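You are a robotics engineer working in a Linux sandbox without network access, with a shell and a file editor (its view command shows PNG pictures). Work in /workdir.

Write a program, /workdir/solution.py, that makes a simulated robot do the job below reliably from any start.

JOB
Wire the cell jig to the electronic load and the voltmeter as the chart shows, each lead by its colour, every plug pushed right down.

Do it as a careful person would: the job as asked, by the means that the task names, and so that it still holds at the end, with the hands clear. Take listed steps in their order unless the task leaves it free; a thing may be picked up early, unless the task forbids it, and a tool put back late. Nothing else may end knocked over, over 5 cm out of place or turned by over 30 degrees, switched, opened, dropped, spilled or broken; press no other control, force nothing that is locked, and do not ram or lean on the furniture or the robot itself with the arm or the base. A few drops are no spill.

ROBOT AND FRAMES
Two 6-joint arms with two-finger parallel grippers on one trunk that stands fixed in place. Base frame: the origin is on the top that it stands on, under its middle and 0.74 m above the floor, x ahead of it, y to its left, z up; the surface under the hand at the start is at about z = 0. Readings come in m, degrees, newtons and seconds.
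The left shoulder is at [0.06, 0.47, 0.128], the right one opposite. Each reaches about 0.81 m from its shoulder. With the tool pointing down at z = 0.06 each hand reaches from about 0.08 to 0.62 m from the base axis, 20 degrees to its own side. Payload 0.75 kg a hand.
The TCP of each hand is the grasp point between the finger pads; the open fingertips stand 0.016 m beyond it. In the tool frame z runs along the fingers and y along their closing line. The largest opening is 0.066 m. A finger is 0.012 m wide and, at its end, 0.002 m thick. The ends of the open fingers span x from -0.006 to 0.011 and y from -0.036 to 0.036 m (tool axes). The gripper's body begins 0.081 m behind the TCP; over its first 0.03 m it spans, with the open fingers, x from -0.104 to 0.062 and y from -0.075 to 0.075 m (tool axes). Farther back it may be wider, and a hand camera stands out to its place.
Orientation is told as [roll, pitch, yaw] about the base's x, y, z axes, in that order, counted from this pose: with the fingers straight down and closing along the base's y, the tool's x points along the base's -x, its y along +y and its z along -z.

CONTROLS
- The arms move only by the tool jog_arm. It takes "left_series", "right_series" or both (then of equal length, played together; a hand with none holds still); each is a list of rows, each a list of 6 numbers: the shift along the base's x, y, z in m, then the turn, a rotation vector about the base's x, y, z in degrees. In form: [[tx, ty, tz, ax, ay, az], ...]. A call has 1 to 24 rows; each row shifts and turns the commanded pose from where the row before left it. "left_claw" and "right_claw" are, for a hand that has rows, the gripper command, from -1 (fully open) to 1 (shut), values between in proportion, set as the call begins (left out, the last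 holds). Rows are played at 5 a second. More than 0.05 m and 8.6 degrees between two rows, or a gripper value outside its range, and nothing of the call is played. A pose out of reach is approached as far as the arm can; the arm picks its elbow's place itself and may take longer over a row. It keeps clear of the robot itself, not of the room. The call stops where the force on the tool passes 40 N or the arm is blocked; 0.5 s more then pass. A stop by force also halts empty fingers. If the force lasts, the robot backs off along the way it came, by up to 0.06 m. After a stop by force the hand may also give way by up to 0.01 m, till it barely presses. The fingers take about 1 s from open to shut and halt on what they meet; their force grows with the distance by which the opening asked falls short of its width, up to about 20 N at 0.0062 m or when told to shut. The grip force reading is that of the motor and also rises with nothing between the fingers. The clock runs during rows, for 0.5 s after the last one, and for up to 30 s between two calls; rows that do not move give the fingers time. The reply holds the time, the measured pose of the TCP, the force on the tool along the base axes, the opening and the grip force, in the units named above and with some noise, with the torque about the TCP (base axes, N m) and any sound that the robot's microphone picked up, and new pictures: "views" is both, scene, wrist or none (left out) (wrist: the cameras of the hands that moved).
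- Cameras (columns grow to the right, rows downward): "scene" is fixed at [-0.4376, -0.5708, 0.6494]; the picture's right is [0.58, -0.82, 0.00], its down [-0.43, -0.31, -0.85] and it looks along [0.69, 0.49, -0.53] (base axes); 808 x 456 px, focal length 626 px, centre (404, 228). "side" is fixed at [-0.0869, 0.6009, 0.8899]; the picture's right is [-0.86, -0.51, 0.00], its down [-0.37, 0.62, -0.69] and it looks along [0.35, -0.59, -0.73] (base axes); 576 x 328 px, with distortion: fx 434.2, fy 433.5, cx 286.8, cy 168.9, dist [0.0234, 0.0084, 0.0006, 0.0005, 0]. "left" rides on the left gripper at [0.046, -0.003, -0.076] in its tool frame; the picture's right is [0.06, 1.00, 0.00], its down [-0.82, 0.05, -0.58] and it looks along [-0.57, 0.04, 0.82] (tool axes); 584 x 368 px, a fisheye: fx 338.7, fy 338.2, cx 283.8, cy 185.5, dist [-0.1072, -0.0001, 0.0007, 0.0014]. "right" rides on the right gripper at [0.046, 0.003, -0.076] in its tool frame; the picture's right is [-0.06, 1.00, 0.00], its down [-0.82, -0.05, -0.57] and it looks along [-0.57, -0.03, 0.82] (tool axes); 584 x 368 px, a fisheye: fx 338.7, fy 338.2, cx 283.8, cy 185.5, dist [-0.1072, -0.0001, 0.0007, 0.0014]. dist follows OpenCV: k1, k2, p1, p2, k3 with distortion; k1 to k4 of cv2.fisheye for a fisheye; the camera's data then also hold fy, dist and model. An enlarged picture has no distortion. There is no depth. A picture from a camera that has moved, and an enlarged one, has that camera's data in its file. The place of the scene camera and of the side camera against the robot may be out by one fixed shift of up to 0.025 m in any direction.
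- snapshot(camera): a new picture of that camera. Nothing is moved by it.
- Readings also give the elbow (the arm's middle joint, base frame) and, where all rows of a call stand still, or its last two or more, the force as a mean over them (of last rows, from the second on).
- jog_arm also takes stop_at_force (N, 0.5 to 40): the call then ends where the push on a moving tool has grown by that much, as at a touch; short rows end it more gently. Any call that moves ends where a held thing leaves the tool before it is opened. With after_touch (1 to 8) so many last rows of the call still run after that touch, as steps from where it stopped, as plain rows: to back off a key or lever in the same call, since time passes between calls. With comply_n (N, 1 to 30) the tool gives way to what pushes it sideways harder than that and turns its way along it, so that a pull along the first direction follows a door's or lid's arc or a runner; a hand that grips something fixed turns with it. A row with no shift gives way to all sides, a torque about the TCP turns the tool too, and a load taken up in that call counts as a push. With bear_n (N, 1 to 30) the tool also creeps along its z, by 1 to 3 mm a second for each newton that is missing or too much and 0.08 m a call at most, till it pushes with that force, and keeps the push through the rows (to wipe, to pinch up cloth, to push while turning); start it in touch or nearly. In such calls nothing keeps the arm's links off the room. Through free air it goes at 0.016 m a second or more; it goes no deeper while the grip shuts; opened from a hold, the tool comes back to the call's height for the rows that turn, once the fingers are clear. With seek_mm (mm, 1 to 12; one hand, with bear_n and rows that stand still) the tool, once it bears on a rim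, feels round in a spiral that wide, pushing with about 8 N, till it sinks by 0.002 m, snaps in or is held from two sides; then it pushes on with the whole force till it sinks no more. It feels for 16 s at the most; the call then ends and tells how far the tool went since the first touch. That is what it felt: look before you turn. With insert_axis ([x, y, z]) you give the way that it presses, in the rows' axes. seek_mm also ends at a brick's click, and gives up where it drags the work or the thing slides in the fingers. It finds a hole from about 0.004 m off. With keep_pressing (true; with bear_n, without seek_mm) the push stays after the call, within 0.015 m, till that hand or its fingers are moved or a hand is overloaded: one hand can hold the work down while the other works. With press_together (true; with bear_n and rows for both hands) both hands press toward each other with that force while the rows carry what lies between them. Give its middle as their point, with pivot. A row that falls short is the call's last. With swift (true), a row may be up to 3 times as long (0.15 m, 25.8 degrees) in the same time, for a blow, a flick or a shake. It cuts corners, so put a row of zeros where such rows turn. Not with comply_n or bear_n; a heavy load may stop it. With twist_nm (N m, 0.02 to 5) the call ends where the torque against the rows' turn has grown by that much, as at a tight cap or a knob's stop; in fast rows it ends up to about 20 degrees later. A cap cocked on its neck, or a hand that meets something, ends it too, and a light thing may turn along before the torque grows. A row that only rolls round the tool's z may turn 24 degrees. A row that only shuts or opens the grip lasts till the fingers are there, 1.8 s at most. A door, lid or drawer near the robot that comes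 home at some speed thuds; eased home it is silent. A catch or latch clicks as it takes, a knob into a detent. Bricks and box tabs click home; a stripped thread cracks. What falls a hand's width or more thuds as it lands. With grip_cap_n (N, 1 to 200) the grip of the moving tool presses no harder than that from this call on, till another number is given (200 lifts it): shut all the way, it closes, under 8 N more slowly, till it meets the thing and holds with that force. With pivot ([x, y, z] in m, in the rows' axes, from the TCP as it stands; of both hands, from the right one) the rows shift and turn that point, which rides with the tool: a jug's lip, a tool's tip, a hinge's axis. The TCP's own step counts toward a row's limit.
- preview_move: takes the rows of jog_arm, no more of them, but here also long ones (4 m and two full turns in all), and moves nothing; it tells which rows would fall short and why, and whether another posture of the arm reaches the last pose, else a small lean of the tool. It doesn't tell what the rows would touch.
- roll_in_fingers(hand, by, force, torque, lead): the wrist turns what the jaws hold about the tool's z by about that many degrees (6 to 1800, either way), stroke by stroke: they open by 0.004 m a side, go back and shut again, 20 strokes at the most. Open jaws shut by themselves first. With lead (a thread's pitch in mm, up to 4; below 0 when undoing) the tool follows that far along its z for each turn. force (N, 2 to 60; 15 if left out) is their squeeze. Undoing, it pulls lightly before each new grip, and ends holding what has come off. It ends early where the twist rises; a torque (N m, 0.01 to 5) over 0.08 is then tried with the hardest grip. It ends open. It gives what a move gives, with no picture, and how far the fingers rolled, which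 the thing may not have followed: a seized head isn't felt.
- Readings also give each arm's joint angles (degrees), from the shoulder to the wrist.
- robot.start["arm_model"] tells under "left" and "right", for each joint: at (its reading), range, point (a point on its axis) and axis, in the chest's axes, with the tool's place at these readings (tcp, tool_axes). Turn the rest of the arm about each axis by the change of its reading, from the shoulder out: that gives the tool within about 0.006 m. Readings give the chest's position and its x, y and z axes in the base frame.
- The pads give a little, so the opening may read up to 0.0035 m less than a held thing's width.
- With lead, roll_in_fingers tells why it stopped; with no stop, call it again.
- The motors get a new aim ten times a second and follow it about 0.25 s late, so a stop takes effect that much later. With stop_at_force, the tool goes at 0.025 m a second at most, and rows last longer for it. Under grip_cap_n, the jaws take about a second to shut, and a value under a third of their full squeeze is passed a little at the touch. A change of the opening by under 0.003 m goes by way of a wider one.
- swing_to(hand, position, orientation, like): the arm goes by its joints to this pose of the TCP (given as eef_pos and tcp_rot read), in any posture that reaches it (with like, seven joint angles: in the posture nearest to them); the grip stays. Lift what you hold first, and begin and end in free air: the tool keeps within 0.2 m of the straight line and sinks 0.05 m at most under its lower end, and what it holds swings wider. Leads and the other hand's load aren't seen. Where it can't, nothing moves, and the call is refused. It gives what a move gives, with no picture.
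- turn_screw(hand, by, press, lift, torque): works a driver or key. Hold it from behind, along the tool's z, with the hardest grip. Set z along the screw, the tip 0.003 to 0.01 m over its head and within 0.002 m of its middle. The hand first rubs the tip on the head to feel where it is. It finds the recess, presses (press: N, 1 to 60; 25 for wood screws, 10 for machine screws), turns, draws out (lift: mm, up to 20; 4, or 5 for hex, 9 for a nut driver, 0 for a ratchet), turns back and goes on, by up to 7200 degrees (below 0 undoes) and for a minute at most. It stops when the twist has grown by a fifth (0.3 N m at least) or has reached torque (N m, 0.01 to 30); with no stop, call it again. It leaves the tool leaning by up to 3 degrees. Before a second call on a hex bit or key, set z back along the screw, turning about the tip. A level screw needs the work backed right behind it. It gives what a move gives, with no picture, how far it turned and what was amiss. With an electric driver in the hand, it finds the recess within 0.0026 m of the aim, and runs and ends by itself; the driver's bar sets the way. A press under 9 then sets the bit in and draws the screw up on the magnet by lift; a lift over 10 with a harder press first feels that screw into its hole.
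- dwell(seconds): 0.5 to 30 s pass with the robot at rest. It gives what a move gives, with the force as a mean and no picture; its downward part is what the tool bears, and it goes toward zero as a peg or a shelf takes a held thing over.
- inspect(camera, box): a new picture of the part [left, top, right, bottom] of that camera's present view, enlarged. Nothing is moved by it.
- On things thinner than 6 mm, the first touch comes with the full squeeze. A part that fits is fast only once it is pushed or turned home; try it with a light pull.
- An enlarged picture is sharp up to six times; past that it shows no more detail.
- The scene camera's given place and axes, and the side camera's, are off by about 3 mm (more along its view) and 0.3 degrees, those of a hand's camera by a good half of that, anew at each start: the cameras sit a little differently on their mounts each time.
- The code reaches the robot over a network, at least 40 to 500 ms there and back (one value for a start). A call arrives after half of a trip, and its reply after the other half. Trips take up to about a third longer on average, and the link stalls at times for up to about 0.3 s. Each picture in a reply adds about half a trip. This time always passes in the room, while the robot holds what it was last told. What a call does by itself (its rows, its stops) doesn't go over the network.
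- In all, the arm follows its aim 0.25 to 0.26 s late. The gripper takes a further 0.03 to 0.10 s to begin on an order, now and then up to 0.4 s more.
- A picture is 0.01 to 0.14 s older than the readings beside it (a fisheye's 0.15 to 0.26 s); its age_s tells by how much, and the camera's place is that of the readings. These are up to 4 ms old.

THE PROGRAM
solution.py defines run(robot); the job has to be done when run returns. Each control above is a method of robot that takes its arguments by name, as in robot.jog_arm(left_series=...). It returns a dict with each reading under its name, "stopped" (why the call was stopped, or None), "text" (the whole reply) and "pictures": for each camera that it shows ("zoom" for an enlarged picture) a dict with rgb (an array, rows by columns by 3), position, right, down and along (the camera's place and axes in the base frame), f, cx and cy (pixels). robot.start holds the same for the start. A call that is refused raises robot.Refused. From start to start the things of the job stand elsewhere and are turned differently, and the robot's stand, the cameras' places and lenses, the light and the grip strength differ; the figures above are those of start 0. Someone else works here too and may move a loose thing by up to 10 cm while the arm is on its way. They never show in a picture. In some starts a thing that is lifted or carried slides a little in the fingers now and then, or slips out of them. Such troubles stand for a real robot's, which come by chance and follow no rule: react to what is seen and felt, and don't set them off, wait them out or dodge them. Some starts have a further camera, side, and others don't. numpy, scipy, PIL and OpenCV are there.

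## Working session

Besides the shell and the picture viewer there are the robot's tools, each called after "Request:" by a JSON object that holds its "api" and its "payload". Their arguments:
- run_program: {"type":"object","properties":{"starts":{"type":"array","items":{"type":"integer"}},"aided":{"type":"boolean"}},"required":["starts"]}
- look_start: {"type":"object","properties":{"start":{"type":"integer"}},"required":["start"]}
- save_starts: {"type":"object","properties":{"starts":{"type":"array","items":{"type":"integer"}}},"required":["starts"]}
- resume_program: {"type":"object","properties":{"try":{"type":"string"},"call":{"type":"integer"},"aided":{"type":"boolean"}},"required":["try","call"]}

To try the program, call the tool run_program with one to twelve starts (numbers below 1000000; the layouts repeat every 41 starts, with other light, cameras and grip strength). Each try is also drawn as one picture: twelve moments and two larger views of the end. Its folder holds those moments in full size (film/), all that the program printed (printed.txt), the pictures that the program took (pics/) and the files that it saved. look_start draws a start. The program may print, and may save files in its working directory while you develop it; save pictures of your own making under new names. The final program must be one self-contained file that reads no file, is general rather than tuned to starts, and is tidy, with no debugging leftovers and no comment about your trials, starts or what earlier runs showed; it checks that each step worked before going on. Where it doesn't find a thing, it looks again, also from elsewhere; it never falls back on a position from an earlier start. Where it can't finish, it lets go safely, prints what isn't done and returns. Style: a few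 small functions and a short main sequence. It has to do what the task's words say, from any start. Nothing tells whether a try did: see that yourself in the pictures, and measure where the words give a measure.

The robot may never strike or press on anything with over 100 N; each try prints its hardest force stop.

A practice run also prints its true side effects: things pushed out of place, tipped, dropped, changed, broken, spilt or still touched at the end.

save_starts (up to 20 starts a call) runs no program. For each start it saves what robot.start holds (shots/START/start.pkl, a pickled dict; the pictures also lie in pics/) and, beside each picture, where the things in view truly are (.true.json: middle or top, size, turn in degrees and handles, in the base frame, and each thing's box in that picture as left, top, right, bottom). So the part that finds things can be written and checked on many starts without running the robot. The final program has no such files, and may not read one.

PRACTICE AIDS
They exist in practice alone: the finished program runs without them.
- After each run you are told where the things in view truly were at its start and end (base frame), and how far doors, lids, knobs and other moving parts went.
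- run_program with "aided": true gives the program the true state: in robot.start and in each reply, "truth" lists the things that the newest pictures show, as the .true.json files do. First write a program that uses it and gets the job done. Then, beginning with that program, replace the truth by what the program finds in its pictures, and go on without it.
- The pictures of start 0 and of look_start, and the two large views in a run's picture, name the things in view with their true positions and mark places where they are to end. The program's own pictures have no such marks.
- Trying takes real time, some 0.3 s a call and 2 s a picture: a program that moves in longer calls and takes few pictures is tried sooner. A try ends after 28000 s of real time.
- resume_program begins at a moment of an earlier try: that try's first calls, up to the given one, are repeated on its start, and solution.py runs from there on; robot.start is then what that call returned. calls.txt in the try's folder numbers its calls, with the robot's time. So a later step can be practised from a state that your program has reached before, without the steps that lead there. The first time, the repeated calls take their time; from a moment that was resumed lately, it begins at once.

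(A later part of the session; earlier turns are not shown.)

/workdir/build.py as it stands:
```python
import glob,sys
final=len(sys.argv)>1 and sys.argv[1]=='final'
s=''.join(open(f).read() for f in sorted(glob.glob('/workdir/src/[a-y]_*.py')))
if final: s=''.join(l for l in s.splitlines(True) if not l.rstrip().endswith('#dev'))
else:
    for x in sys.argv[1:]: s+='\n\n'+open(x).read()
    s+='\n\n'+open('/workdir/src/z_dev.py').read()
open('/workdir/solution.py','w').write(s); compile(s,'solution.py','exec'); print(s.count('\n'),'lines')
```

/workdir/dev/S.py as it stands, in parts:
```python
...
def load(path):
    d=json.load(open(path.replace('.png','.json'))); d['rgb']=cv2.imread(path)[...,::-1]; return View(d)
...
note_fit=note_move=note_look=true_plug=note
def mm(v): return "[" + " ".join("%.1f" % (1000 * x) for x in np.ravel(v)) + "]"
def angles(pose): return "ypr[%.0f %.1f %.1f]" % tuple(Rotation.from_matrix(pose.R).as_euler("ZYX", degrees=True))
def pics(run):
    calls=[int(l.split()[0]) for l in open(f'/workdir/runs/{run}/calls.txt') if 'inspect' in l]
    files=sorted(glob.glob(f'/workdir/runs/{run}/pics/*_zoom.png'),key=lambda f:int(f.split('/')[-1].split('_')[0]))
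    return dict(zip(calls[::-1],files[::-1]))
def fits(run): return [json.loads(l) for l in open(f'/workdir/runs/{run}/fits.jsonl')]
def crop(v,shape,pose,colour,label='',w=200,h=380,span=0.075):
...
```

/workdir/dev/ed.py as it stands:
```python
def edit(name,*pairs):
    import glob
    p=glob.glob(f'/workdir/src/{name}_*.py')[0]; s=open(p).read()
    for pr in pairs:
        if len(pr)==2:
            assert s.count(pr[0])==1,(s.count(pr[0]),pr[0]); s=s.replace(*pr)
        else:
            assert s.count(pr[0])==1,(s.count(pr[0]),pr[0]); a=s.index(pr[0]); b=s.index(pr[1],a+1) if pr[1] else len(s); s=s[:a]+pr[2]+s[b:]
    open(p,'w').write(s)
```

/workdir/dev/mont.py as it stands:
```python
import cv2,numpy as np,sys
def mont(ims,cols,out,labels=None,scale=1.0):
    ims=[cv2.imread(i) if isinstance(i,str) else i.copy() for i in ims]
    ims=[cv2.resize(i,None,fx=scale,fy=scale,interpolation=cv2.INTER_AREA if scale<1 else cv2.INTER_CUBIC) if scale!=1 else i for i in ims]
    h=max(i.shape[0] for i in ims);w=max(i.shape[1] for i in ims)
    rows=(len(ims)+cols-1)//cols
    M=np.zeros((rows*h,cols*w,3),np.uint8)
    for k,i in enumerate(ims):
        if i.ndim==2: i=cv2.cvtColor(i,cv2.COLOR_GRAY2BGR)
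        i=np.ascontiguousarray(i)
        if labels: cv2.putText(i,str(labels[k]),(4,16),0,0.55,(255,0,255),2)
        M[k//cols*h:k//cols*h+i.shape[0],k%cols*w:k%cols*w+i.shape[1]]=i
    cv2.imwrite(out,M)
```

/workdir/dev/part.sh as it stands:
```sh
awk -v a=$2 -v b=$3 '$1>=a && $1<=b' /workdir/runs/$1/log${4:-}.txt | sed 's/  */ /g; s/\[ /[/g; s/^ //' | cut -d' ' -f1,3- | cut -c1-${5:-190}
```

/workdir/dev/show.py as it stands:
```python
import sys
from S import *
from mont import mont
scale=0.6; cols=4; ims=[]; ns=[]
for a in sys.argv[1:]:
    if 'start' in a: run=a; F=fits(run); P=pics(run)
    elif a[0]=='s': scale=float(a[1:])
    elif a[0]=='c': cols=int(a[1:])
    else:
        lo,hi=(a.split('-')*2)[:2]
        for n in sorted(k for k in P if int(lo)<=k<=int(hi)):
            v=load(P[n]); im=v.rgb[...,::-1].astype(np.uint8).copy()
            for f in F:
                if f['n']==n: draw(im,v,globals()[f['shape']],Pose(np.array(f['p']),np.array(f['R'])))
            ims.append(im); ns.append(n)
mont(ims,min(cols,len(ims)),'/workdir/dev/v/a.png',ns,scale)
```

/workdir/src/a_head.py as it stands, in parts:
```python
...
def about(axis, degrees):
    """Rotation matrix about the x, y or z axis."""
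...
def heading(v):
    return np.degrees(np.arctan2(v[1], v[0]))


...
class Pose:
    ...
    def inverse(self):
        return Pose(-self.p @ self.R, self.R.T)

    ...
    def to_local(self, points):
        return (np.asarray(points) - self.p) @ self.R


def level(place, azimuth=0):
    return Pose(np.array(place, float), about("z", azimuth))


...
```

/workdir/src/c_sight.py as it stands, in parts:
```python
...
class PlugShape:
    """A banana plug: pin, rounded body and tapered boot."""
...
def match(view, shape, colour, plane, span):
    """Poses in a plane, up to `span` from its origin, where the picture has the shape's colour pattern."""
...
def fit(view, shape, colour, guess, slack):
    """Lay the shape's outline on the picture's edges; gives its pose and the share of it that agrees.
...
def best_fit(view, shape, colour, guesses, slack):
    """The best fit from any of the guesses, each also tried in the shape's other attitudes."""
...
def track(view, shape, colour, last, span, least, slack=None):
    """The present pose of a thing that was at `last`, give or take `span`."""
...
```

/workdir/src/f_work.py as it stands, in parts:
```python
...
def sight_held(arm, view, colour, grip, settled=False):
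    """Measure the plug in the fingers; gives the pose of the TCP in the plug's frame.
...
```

```bash
cd /workdir && sh dev/part.sh 024_start1030 222 246 2 170; sh dev/part.sh 024_start1061 168 215 "" 200; cd dev && python show.py 024_start1030 222-240 024_start1061 176-186 s0.55 c4
```

```text
222 mv l 5 [142.2 190.1 342.0] trail [1.1 3.2 2.0] F [-2.8 7.3 -5.1] w 65.9 q [-64 -6 76 -15 116 -71]
223 plugs yellow 1 [101.4 169.9 7.0] 105 q0.73 [139.4 -246.3 7.0] -79 q0.72
223 option the yellow socket of the jig left 0.3 0.8
223 option the yellow socket of the voltmeter right 0.2 1.4
223 pick left cost 0.0 (126, 0, 0) [101.4 169.9 7.0]
224 mv l 11 [108.5 160.5 129.1] trail [4.7 -0.4 6.2] F [0.5 0.1 4.4] w 65.9 q [-79 18 93 -3 105 -5]
225 track plug yellow 0.60 [90.7 159.8 11.3] ypr[103 45.7 2.7] moved [-10.7 -10.2 4.4]
225 lying q0.60 [90.7 159.8 11.3] ypr[103 45.7 2.7] fingertip at [-69.7 -13.3 78.5] F [0.5 0.1 4.4] TRUE [0.068, 0.166, 0.007] tilt 90
225 pick left cost 0.0 (126, 0, 0) [90.7 159.8 7.0]
226 mv l 7 [87.3 189.9 106.9] trail [3.3 1.0 3.2] F [0.7 -8.9 0.1] w 65.9 q [-85 -15 130 1 56 -9]
227 track plug yellow 0.55 [80.9 155.5 8.6] ypr[104 67.8 4.3] moved [-9.8 -4.3 -2.8]
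227 lying q0.55 [80.9 155.5 8.6] ypr[104 67.8 4.3] fingertip at [-64.9 -10.3 60.3] F [0.7 -8.9 0.1] TRUE [0.068, 0.166, 0.007] tilt 90
228 mv l 6 [66.7 208.8 45.8] trail [3.1 -0.2 6.8] F [-1.4 -4. 2. ] w 39.8 q [-97 -21 157 42 18 -59]
229 track plug yellow 0.34 [62.3 135.9 3.2] ypr[-80 66.9 -178.5] moved [-18.6 -19.6 -5.4]
230 mv l 1 [65.7 209.9 45.3] trail [2.1 0.9 6.3] F [-2.1 -3.3 1.2] w 27.7 q [-97 -21 157 40 17 -57]
231 mv l 5 [65.4 212.2 168.8] trail [1.8 3.2 -1.2] F [1. -2.7 -6.5] w 27.7 q [-98 -38 140 16 49 -29]
231 SETBACK lost sight of the yellow plug
232 mv l 14 [132.6 170.3 343.6] trail [1.2 0.4 3.6] F [-4. 6.9 -8.6] w 65.9 q [-68 -3 72 -15 116 -74]
234 mv l 6 [204.4 327.6 345.8] trail [4.4 -2.4 5.8] F [4.9 -4.9 5.2] w 65.9 q [-37 -20 88 -9 121 -41]
235 mv r 4 [168.0 -248.9 344.9] trail [-1.4 -2.6 4.9] F [-2.9 -6.1 -5.7] w 65.9 q [54 -13 83 14 118 60]
236 plugs yellow 1 [99.4 167.9 7.0] 105 q0.78 [139.6 -246.1 7.0] -80 q0.73
236 option the yellow socket of the jig right 0.5 1.0
236 option the yellow socket of the voltmeter right 0.2 1.4
236 pick right cost 0.2 (126, 8, 0) [99.4 167.9 7.0]
237 mv r 13 [105.6 153.9 121.3] trail [2.5 -5.3 -1.6] F [-1.5 -14.9 -1.1] w 65.9 q [80 38 60 21 54 139]
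238 track plug yellow 0.74 [61.0 176.9 13.0] ypr[100 -2.0 -3.8] moved [-38.4 9.0 6.1]
238 lying q0.74 [61.0 176.9 13.0] ypr[100 -2.0 -3.8] fingertip at [-18.4 -43.8 92.7] F [-1.5 -14.9 -1.1] TRUE [0.068, 0.166, 0.007] tilt 90
238 pick right cost 0.5 (126, 8, 0) [61.0 176.9 7.0]
239 mv r 6 [61.6 166.2 78.9] trail [-0.5 -2.8 1.9] F [0.8 3. 4. ] w 39.8 q [86 38 69 21 38 145]
240 track plug yellow 0.75 [64.1 173.5 18.1] ypr[100 -5.4 0.6] moved [3.1 -3.3 5.1]
240 lying q0.75 [64.1 173.5 18.1] ypr[100 -5.4 0.6] fingertip at [7.6 5.8 47.5] F [0.8 3. 4. ] TRUE [0.068, 0.166, 0.007] tilt 90
241 mv r 1 [61.6 166.1 78.5] trail [-0.5 -2.9 1.5] F [-0.6 -5.7 1.1] w 28.1 q [86 38 69 21 38 145]
242 mv r 5 [66.8 162.7 47.4] trail [-2.4 -2.1 2.9] F [-0.7 0.9 4.9] w 28.1 q [85 39 75 30 30 135]
243 track plug yellow 0.70 [66.6 172.0 17.9] ypr[99 -5.1 0.3] moved [2.5 -1.5 -0.2]
243 lying q0.70 [66.6 172.0 17.9] ypr[99 -5.1 0.3] fingertip at [3.0 3.5 17.4] F [-0.7 0.9 4.9] TRUE [0.068, 0.166, 0.007] tilt 90
244 mv r 4 [70.2 162.0 28.6] trail [-2.5 -2.1 3.7] F [0.5 3. 3.7] w 28.1 q [85 41 76 32 27 133]
245 track plug yellow 0.79 [66.9 171.4 17.9] ypr[99 -4.9 -0.8] moved [0.3 -0.6 -0.0]
245 lying q0.79 [66.9 171.4 17.9] ypr[99 -4.9 -0.8] fingertip at [0.8 0.1 -1.6] F [0.5 3. 3.7] TRUE [0.068, 0.166, 0.007] tilt 90
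246 mv r 1 [70.3 162.0 28.2] trail [-2.4 -2.1 3.3] F [-0.2 -3.2 4.2] w 12.9 q [85 41 76 32 27 133]
246 closed w 12.9 miss [0.8 0.0 0.4]
169 plugs blue 1 [184.6 -59.9 7.0] -111 q0.68
169 option the blue socket of the voltmeter right 0.2 0.2
169 pick right cost 0.0 (126, 0, 0) [184.6 -59.9 7.0]
172 lying q0.78 [177.4 -76.2 4.3] ypr[-109 2.8 -0.4] fingertip at [-18.4 -0.3 109.4] F [-4.7 -16.7 -2.2] TRUE [0.182, -0.084, 0.007] tilt 90
172 pick right cost 0.0 (126, 0, 0) [177.4 -76.2 7.0]
174 lying q0.71 [178.1 -77.5 5.1] ypr[-109 3.1 -1.7] fingertip at [-1.3 -1.6 55.3] F [4.9 17.6 -2. ] TRUE [0.182, -0.084, 0.007] tilt 90
177 lying q0.75 [178.9 -77.8 6.9] ypr[-109 -1.1 0.1] fingertip at [2.6 -1.3 13.8] F [0.6 1.7 3.5] TRUE [0.182, -0.084, 0.007] tilt 90
179 lying q0.68 [179.0 -78.7 6.3] ypr[-109 0.9 -2.5] fingertip at [-0.4 -2.3 -2.6] F [-5.1 -13.8 1.2] TRUE [0.182, -0.084, 0.007] tilt 90
180 closed w 13.6 miss [-0.4 -2.4 -0.5]
182 held q0.52 tip[-1.1 -0.6 -2.8] ypr[-2 -0.4 0.0]
182 insert the blue socket of the voltmeter cost 0.1 az 0 easiest 0.2
184 ins q0.87 tip [-90.4 2.9 52.3] tilt [-39.1 -0.9] held q0.25 tip[-8.2 -0.5 -0.2] ypr[-3 43.3 -1.8] F [-0.2 10.5 -2.2] TRUE [0.24, -0.082, 0.105] tilt 1
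184 retry: the blue plug has slipped in the fingers
185 spot cost 0.9
185 lay down at [130.0 -150.0 6.9] ypr[-129 0.0 0.0]
189 SETBACK could not line the plug up with the blue socket of the voltmeter
191 box voltmeter [295.3 -101.9 40.0] -6 1
193 box voltmeter [295.5 -104.9 40.0] -7 1
195 plugs blue 0 [135.0 -136.5 7.0] -147 q0.68
195 option the blue socket of the voltmeter left 0.7 0.7
195 pick left cost 0.5 (126, 8, 7) [135.0 -136.5 7.0]
198 lying q0.77 [142.9 -136.8 0.8] ypr[-150 0.2 30.6] fingertip at [3.9 41.7 101.0] F [-4. 13.3 -1.7] TRUE [0.136, -0.149, 0.01] tilt 95
198 pick left cost 0.7 (121, 8, 0) [142.9 -136.8 7.0]
200 lying q0.68 [142.6 -137.9 -0.9] ypr[-150 -1.5 -21.4] fingertip at [2.5 -21.4 52.0] F [-4.9 17.4 -0.8] TRUE [0.136, -0.149, 0.01] tilt 95
203 lying q0.68 [141.8 -138.5 2.5] ypr[-150 -1.7 -16.2] fingertip at [-0.8 -6.9 11.9] F [1.3 -1.2 2.6] TRUE [0.136, -0.149, 0.01] tilt 95
205 lying q0.65 [141.6 -138.8 3.5] ypr[-151 -2.2 -15.6] fingertip at [-0.0 0.4 -3.8] F [-5.1 14.5 2.2] TRUE [0.136, -0.148, 0.01] tilt 95
206 closed w 13.0 miss [-0.0 -0.7 -1.8]
208 held q0.56 tip[-0.7 1.2 -3.4] ypr[1 8.7 0.0]
208 insert the blue socket of the voltmeter cost 0.4 az -25 easiest 0.2
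212 ins q0.99 tip [-83.8 -28.7 90.1] tilt [-20.2 -1.6] held q0.60 tip[-0.9 1.2 -2.9] ypr[-0 10.7 0.0] F [-0.3 10.9 -2.6] TRUE [0.224, -0.081, 0.154] tilt 18
```

View /workdir/dev/v/a.png

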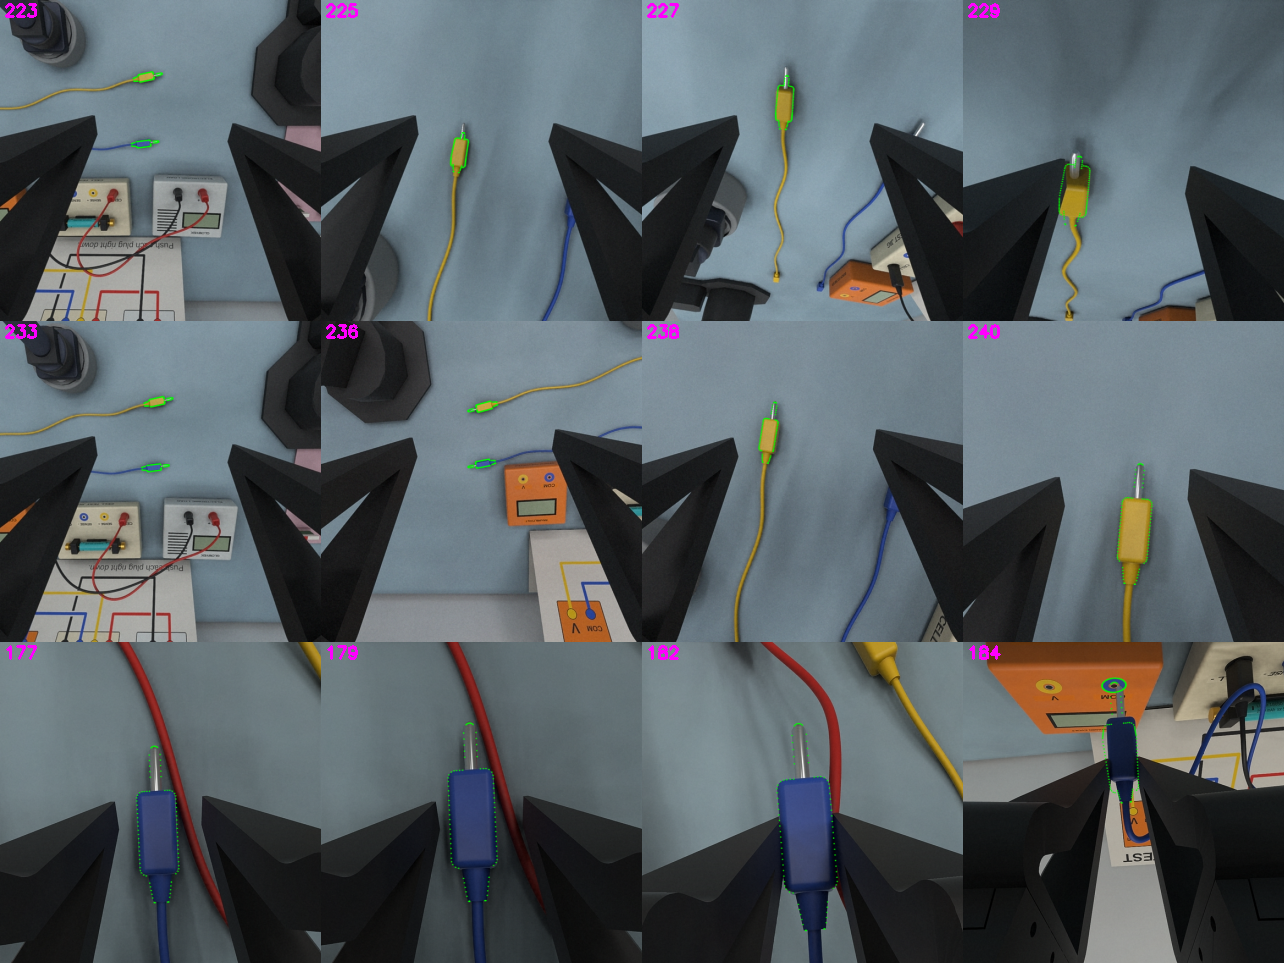

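```bash
cd /workdir/dev && cat > t12.py <<'E'
from S import *
from mont import mont
import re,os
ims=[]
for d in sorted(glob.glob('/workdir/runs/02[1-4]_start*')):
    run=os.path.basename(d); P=None
    for l in open(d+'/log2.txt'):
        m=re.search(r'track plug (\w+) (\S+) \[(.*?)\] ypr\[(.*?)\] moved \[(.*?)\]',l)
        if m:
            ypr=np.array(m[4].split(),float)
            if abs(ypr[1])>13 and float(m[2])>0.45:
                P=P or pics(run); n=int(l.split()[0]); v=load(P[n]); p=np.array(m[3].split(),float)/1000; c=m[1]
                last=level(p-np.array(m[5].split(),float)/1000,ypr[0])
                ms=sorted(match(v,PlugShape,c,last,0.06),key=lambda x:-x[1])
                G=[last]+[g for g,_ in ms[:4]]
                res=[max((fit(v,PlugShape,c,Pose(g.p,g.R@a),PlugShape.slack) for g in G),key=lambda x:x[1]) for a in PlugShape.attitudes]
                re2=fit(v,PlugShape,c,res[0][0],PlugShape.slack)
                tr=[k for k in open(d+'/log.txt') if k.split()[0]==str(n) and 'TRUE' in k]
                print(run,n,c,m[2],ypr,'|',' '.join('%.2f/%.0f'%(q,-np.degrees(np.arcsin(x.R[2,0]))) for x,q in res+[re2]),len(ms),tr[0].split()[-1] if tr else '')
E
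python t12.py
```

```text
022_start30 78 black 0.88 [75.  14.8 -1.6] | 0.61/1 0.51/2 0.52/4 0.88/15 0.50/42 0.63/3 2 73
022_start30 81 black 0.84 [76.  17.4 -0.9] | 0.52/3 0.45/3 0.42/2 0.83/18 0.45/43 0.50/7 3 73
022_start30 83 black 0.76 [76.  17.8 -0.7] | 0.41/5 0.32/2 0.38/3 0.77/21 0.47/40 0.53/10 3 73
022_start32 210 blue 0.59 [-125.    24.3   -1.9] | 0.57/2 0.48/2 0.50/3 0.59/25 0.55/45 0.58/3 1 90
022_start32 212 blue 0.58 [-127.    46.9   -2.7] | 0.76/4 0.34/-2 0.46/3 0.53/21 0.57/46 0.77/4 1 90
024_start1025 524 blue 0.55 [-112.    21.5    4.1] | 0.54/0 0.38/1 0.39/-1 0.55/25 0.51/46 0.55/1 1 90
024_start1025 526 blue 0.60 [-114.    20.6    0.4] | 0.72/-0 0.46/-0 0.44/0 0.59/21 0.49/41 0.73/-0 1 90
024_start1030 225 yellow 0.60 [103.   45.7   2.7] | 0.61/-3 0.58/-0 0.50/-2 0.53/21 0.60/46 0.63/-4 1 90
024_start1030 227 yellow 0.55 [104.   67.8   4.3] | 0.71/1 0.62/1 0.39/-2 0.46/23 0.50/45 0.73/1 1 90
024_start1036 387 yellow 0.64 [-126.    18.1    0.3] | 0.60/-1 0.33/-3 0.33/-3 0.64/21 0.43/47 0.62/-1 1 90
024_start1036 390 yellow 0.50 [-127.    13.3   -1.3] | 0.66/0 0.36/3 0.31/1 0.42/21 0.50/44 0.67/0 1 90
```

```bash
cd /workdir && cat > /tmp/e.py <<'E'
import sys; sys.path.insert(0,'/workdir/dev')
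from ed import edit
edit('c',('def best_fit','def sightings','''def best_fit(view, shape, colour, guesses, slack):
    """The best fit from any of the guesses. In its rarer attitudes the shape has to fit clearly better."""
    best, bar = (guesses[0], 0), 0
    for (rarity, attitude), guess in itertools.product(enumerate(shape.attitudes), guesses):
        if bar < 0.75 - 0.03 * rarity:
            pose, agreement = fit(view, shape, colour, Pose(guess.p, guess.R @ attitude), slack)
            if agreement - 0.025 * rarity > bar:
                best, bar = (pose, agreement), agreement - 0.025 * rarity
    return best


'''))
edit('f',("track(view, PlugShape, colour, plug, span, least)","track(view, PlugShape, colour, level(plug.p, heading(plug.R[:, 0])), span, least)"),
('''        if share - abs(pitch) / 1000 > bar:
            plug, agreement, bar = slid, share, share - abs(pitch) / 1000''','''        if share - abs(pitch) / 400 > bar:
            plug, agreement, bar = slid, share, share - abs(pitch) / 400'''))
E
python /tmp/e.py && python build.py; cd dev; cat > t13.py <<'E'
from S import *
run='024_start1061'; P=pics(run); F=fits(run)
h={f['n']:f for f in F if f['shape']=='HeldShape'}
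v0=load(P[182]); v=load(P[184])
rel=v0.eye.inverse()@Pose(np.array(h[182]['p']),np.array(h[182]['R'])); last=v.eye@rel
p,q=fit(v,HeldShape,'blue',last,(0.7,2,3,0.1,5,2)); print(q); ims=[crop(v,HeldShape,p,'blue')]
for pitch in range(-40,41,8):
    p,q=fit(v,HeldShape,'blue',Pose(last.p,last.R@about('y',pitch)),(5,2,3,0.1,8,2)); print(pitch,'%.2f'%q,mm(last.to_local(p.p)),angles(last.inverse()@p))
    if pitch%16==8: ims.append(crop(v,HeldShape,p,'blue'))
from mont import mont
mont(ims,7,'v/a.png')
E
python t13.py; grep -h "closed w" /workdir/runs/02[1-4]*/log.txt | grep miss | awk '{print $5}' | sort -n | uniq -c
```

```text
1275 lines
0.11931097830296059
-40 0.25 [4.7 -0.1 3.0] ypr[0 -43.7 -0.1]
-32 0.17 [3.5 -1.4 1.2] ypr[-1 -34.6 0.3]
-24 0.17 [3.0 -1.2 2.0] ypr[-1 -26.2 0.4]
-16 0.13 [2.0 -1.3 0.6] ypr[0 -17.2 -0.0]
-8 0.13 [0.5 -1.1 0.2] ypr[-0 -8.9 0.1]
0 0.13 [-0.2 -0.9 -0.7] ypr[-1 -0.7 0.0]
8 0.14 [0.7 -0.7 -0.7] ypr[0 6.8 0.0]
16 0.17 [0.2 -0.7 -0.2] ypr[0 18.9 0.0]
24 0.17 [0.9 -0.7 0.3] ypr[-0 21.2 -0.0]
32 0.21 [4.6 -0.8 -0.8] ypr[1 28.5 0.7]
40 0.14 [2.8 -0.8 -0.1] ypr[2 36.9 1.4]
     27 12.7
     57 12.8
    124 12.9
     77 13.0
     12 13.1
      3 13.2
      1 13.3
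      1 13.6
      1 13.7
```

View /workdir/dev/v/a.png

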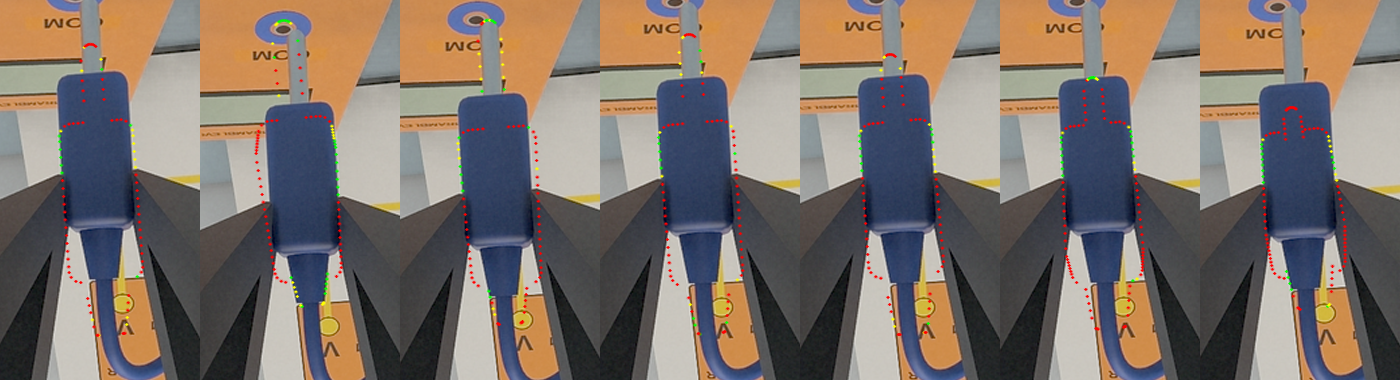

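```bash
cd /workdir && cat > /tmp/e.py <<'E'
import sys; sys.path.insert(0,'/workdir/dev')
from ed import edit
edit('f',('    for pitch in (0, -8, 8) if settled','    note_fit(view, HeldShape','''    lost = agreement < (0.22 if settled else 0.45)
    for pitch, slide in itertools.product(range(-40, 41, 8) if lost else (0, -8, 8), (0, -0.008, 0.008) if lost else [0]):
        slid, share = fit(view, HeldShape, colour, last @ Pose([slide, 0, 0], about("y", pitch)), (5, 2, 3, 0.1, 8, 2))
        if (score := share - abs(pitch) / 400 - 4 * abs(slide)) > bar:
            plug, agreement, bar = slid, share, score
'''))
E
python /tmp/e.py && python build.py; grep -h " ins q" runs/02[1-4]*/log.txt | sed 's/.*held q\(...\).*/\1/' | sort | uniq -c; cd dev; cat > t13.py <<'E'
from S import *
import os,time
class A: width=0.013
cnt=0; t0=time.time()
for d in sorted(glob.glob('/workdir/runs/02[1-4]_start*')):
    run=os.path.basename(d); P=pics(run); F=fits(run)
    H=[f for f in F if f['shape']=='HeldShape']
    col={}
    for l in open(d+'/log2.txt'):
        w=l.split()
        if w[2]=='track': c=w[4]
        if w[2]=='ins': col[int(w[0])]=(c,l)
    for a,b in zip(H,H[1:]):
        if b['n'] in col and b['q']<0.3:
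            c,l=col[b['n']]; z=float(l.split('tip [')[1].split(']')[0].split()[2])
            v0=load(P[a['n']]); v=load(P[b['n']])
            rel=v0.eye.inverse()@Pose(np.array(a['p']),np.array(a['R']))
            A.pose=v.eye
            try: g=sight_held(A,v,c,rel.inverse(),settled=z<10)
            except Setback as s: print(run,b['n'],s); continue
            new=v.eye@g.inverse(); old=Pose(np.array(b['p']),np.array(b['R'])); cnt+=1
            dd=(v.eye@rel).inverse()@new
            if np.linalg.norm(new.p-old.p)>0.0008: print(run,b['n'],c,'z',z,'q %.2f -> %.2f'%(b['q'],g.q),mm(dd.p),angles(dd))
print(cnt,time.time()-t0)
E
python t13.py
```

```text
1276 lines
      3 0.1
    162 0.2
    601 0.3
   1017 0.4
    771 0.5
    121 0.6
022_start5 255 red z -18.2 q 0.18 -> 0.37 [-3.7 0.0 0.1] ypr[-0 1.3 -0.0]Traceback (most recent call last):
  File "/workdir/dev/t13.py", line 16, in <module>
    v0=load(P[a['n']]); v=load(P[b['n']])
            ~^^^^^^^^
KeyError: 38
```

```bash
cd /workdir/dev; sed -i "s/02\[1-4\]_start/02[4]_start/" t13.py; python t13.py
```

```text
024_start1061 184 blue z 52.3 q 0.25 -> 0.59 [10.3 -0.7 -3.4] ypr[-2 -3.4 0.0]
68 8.484862089157104
```

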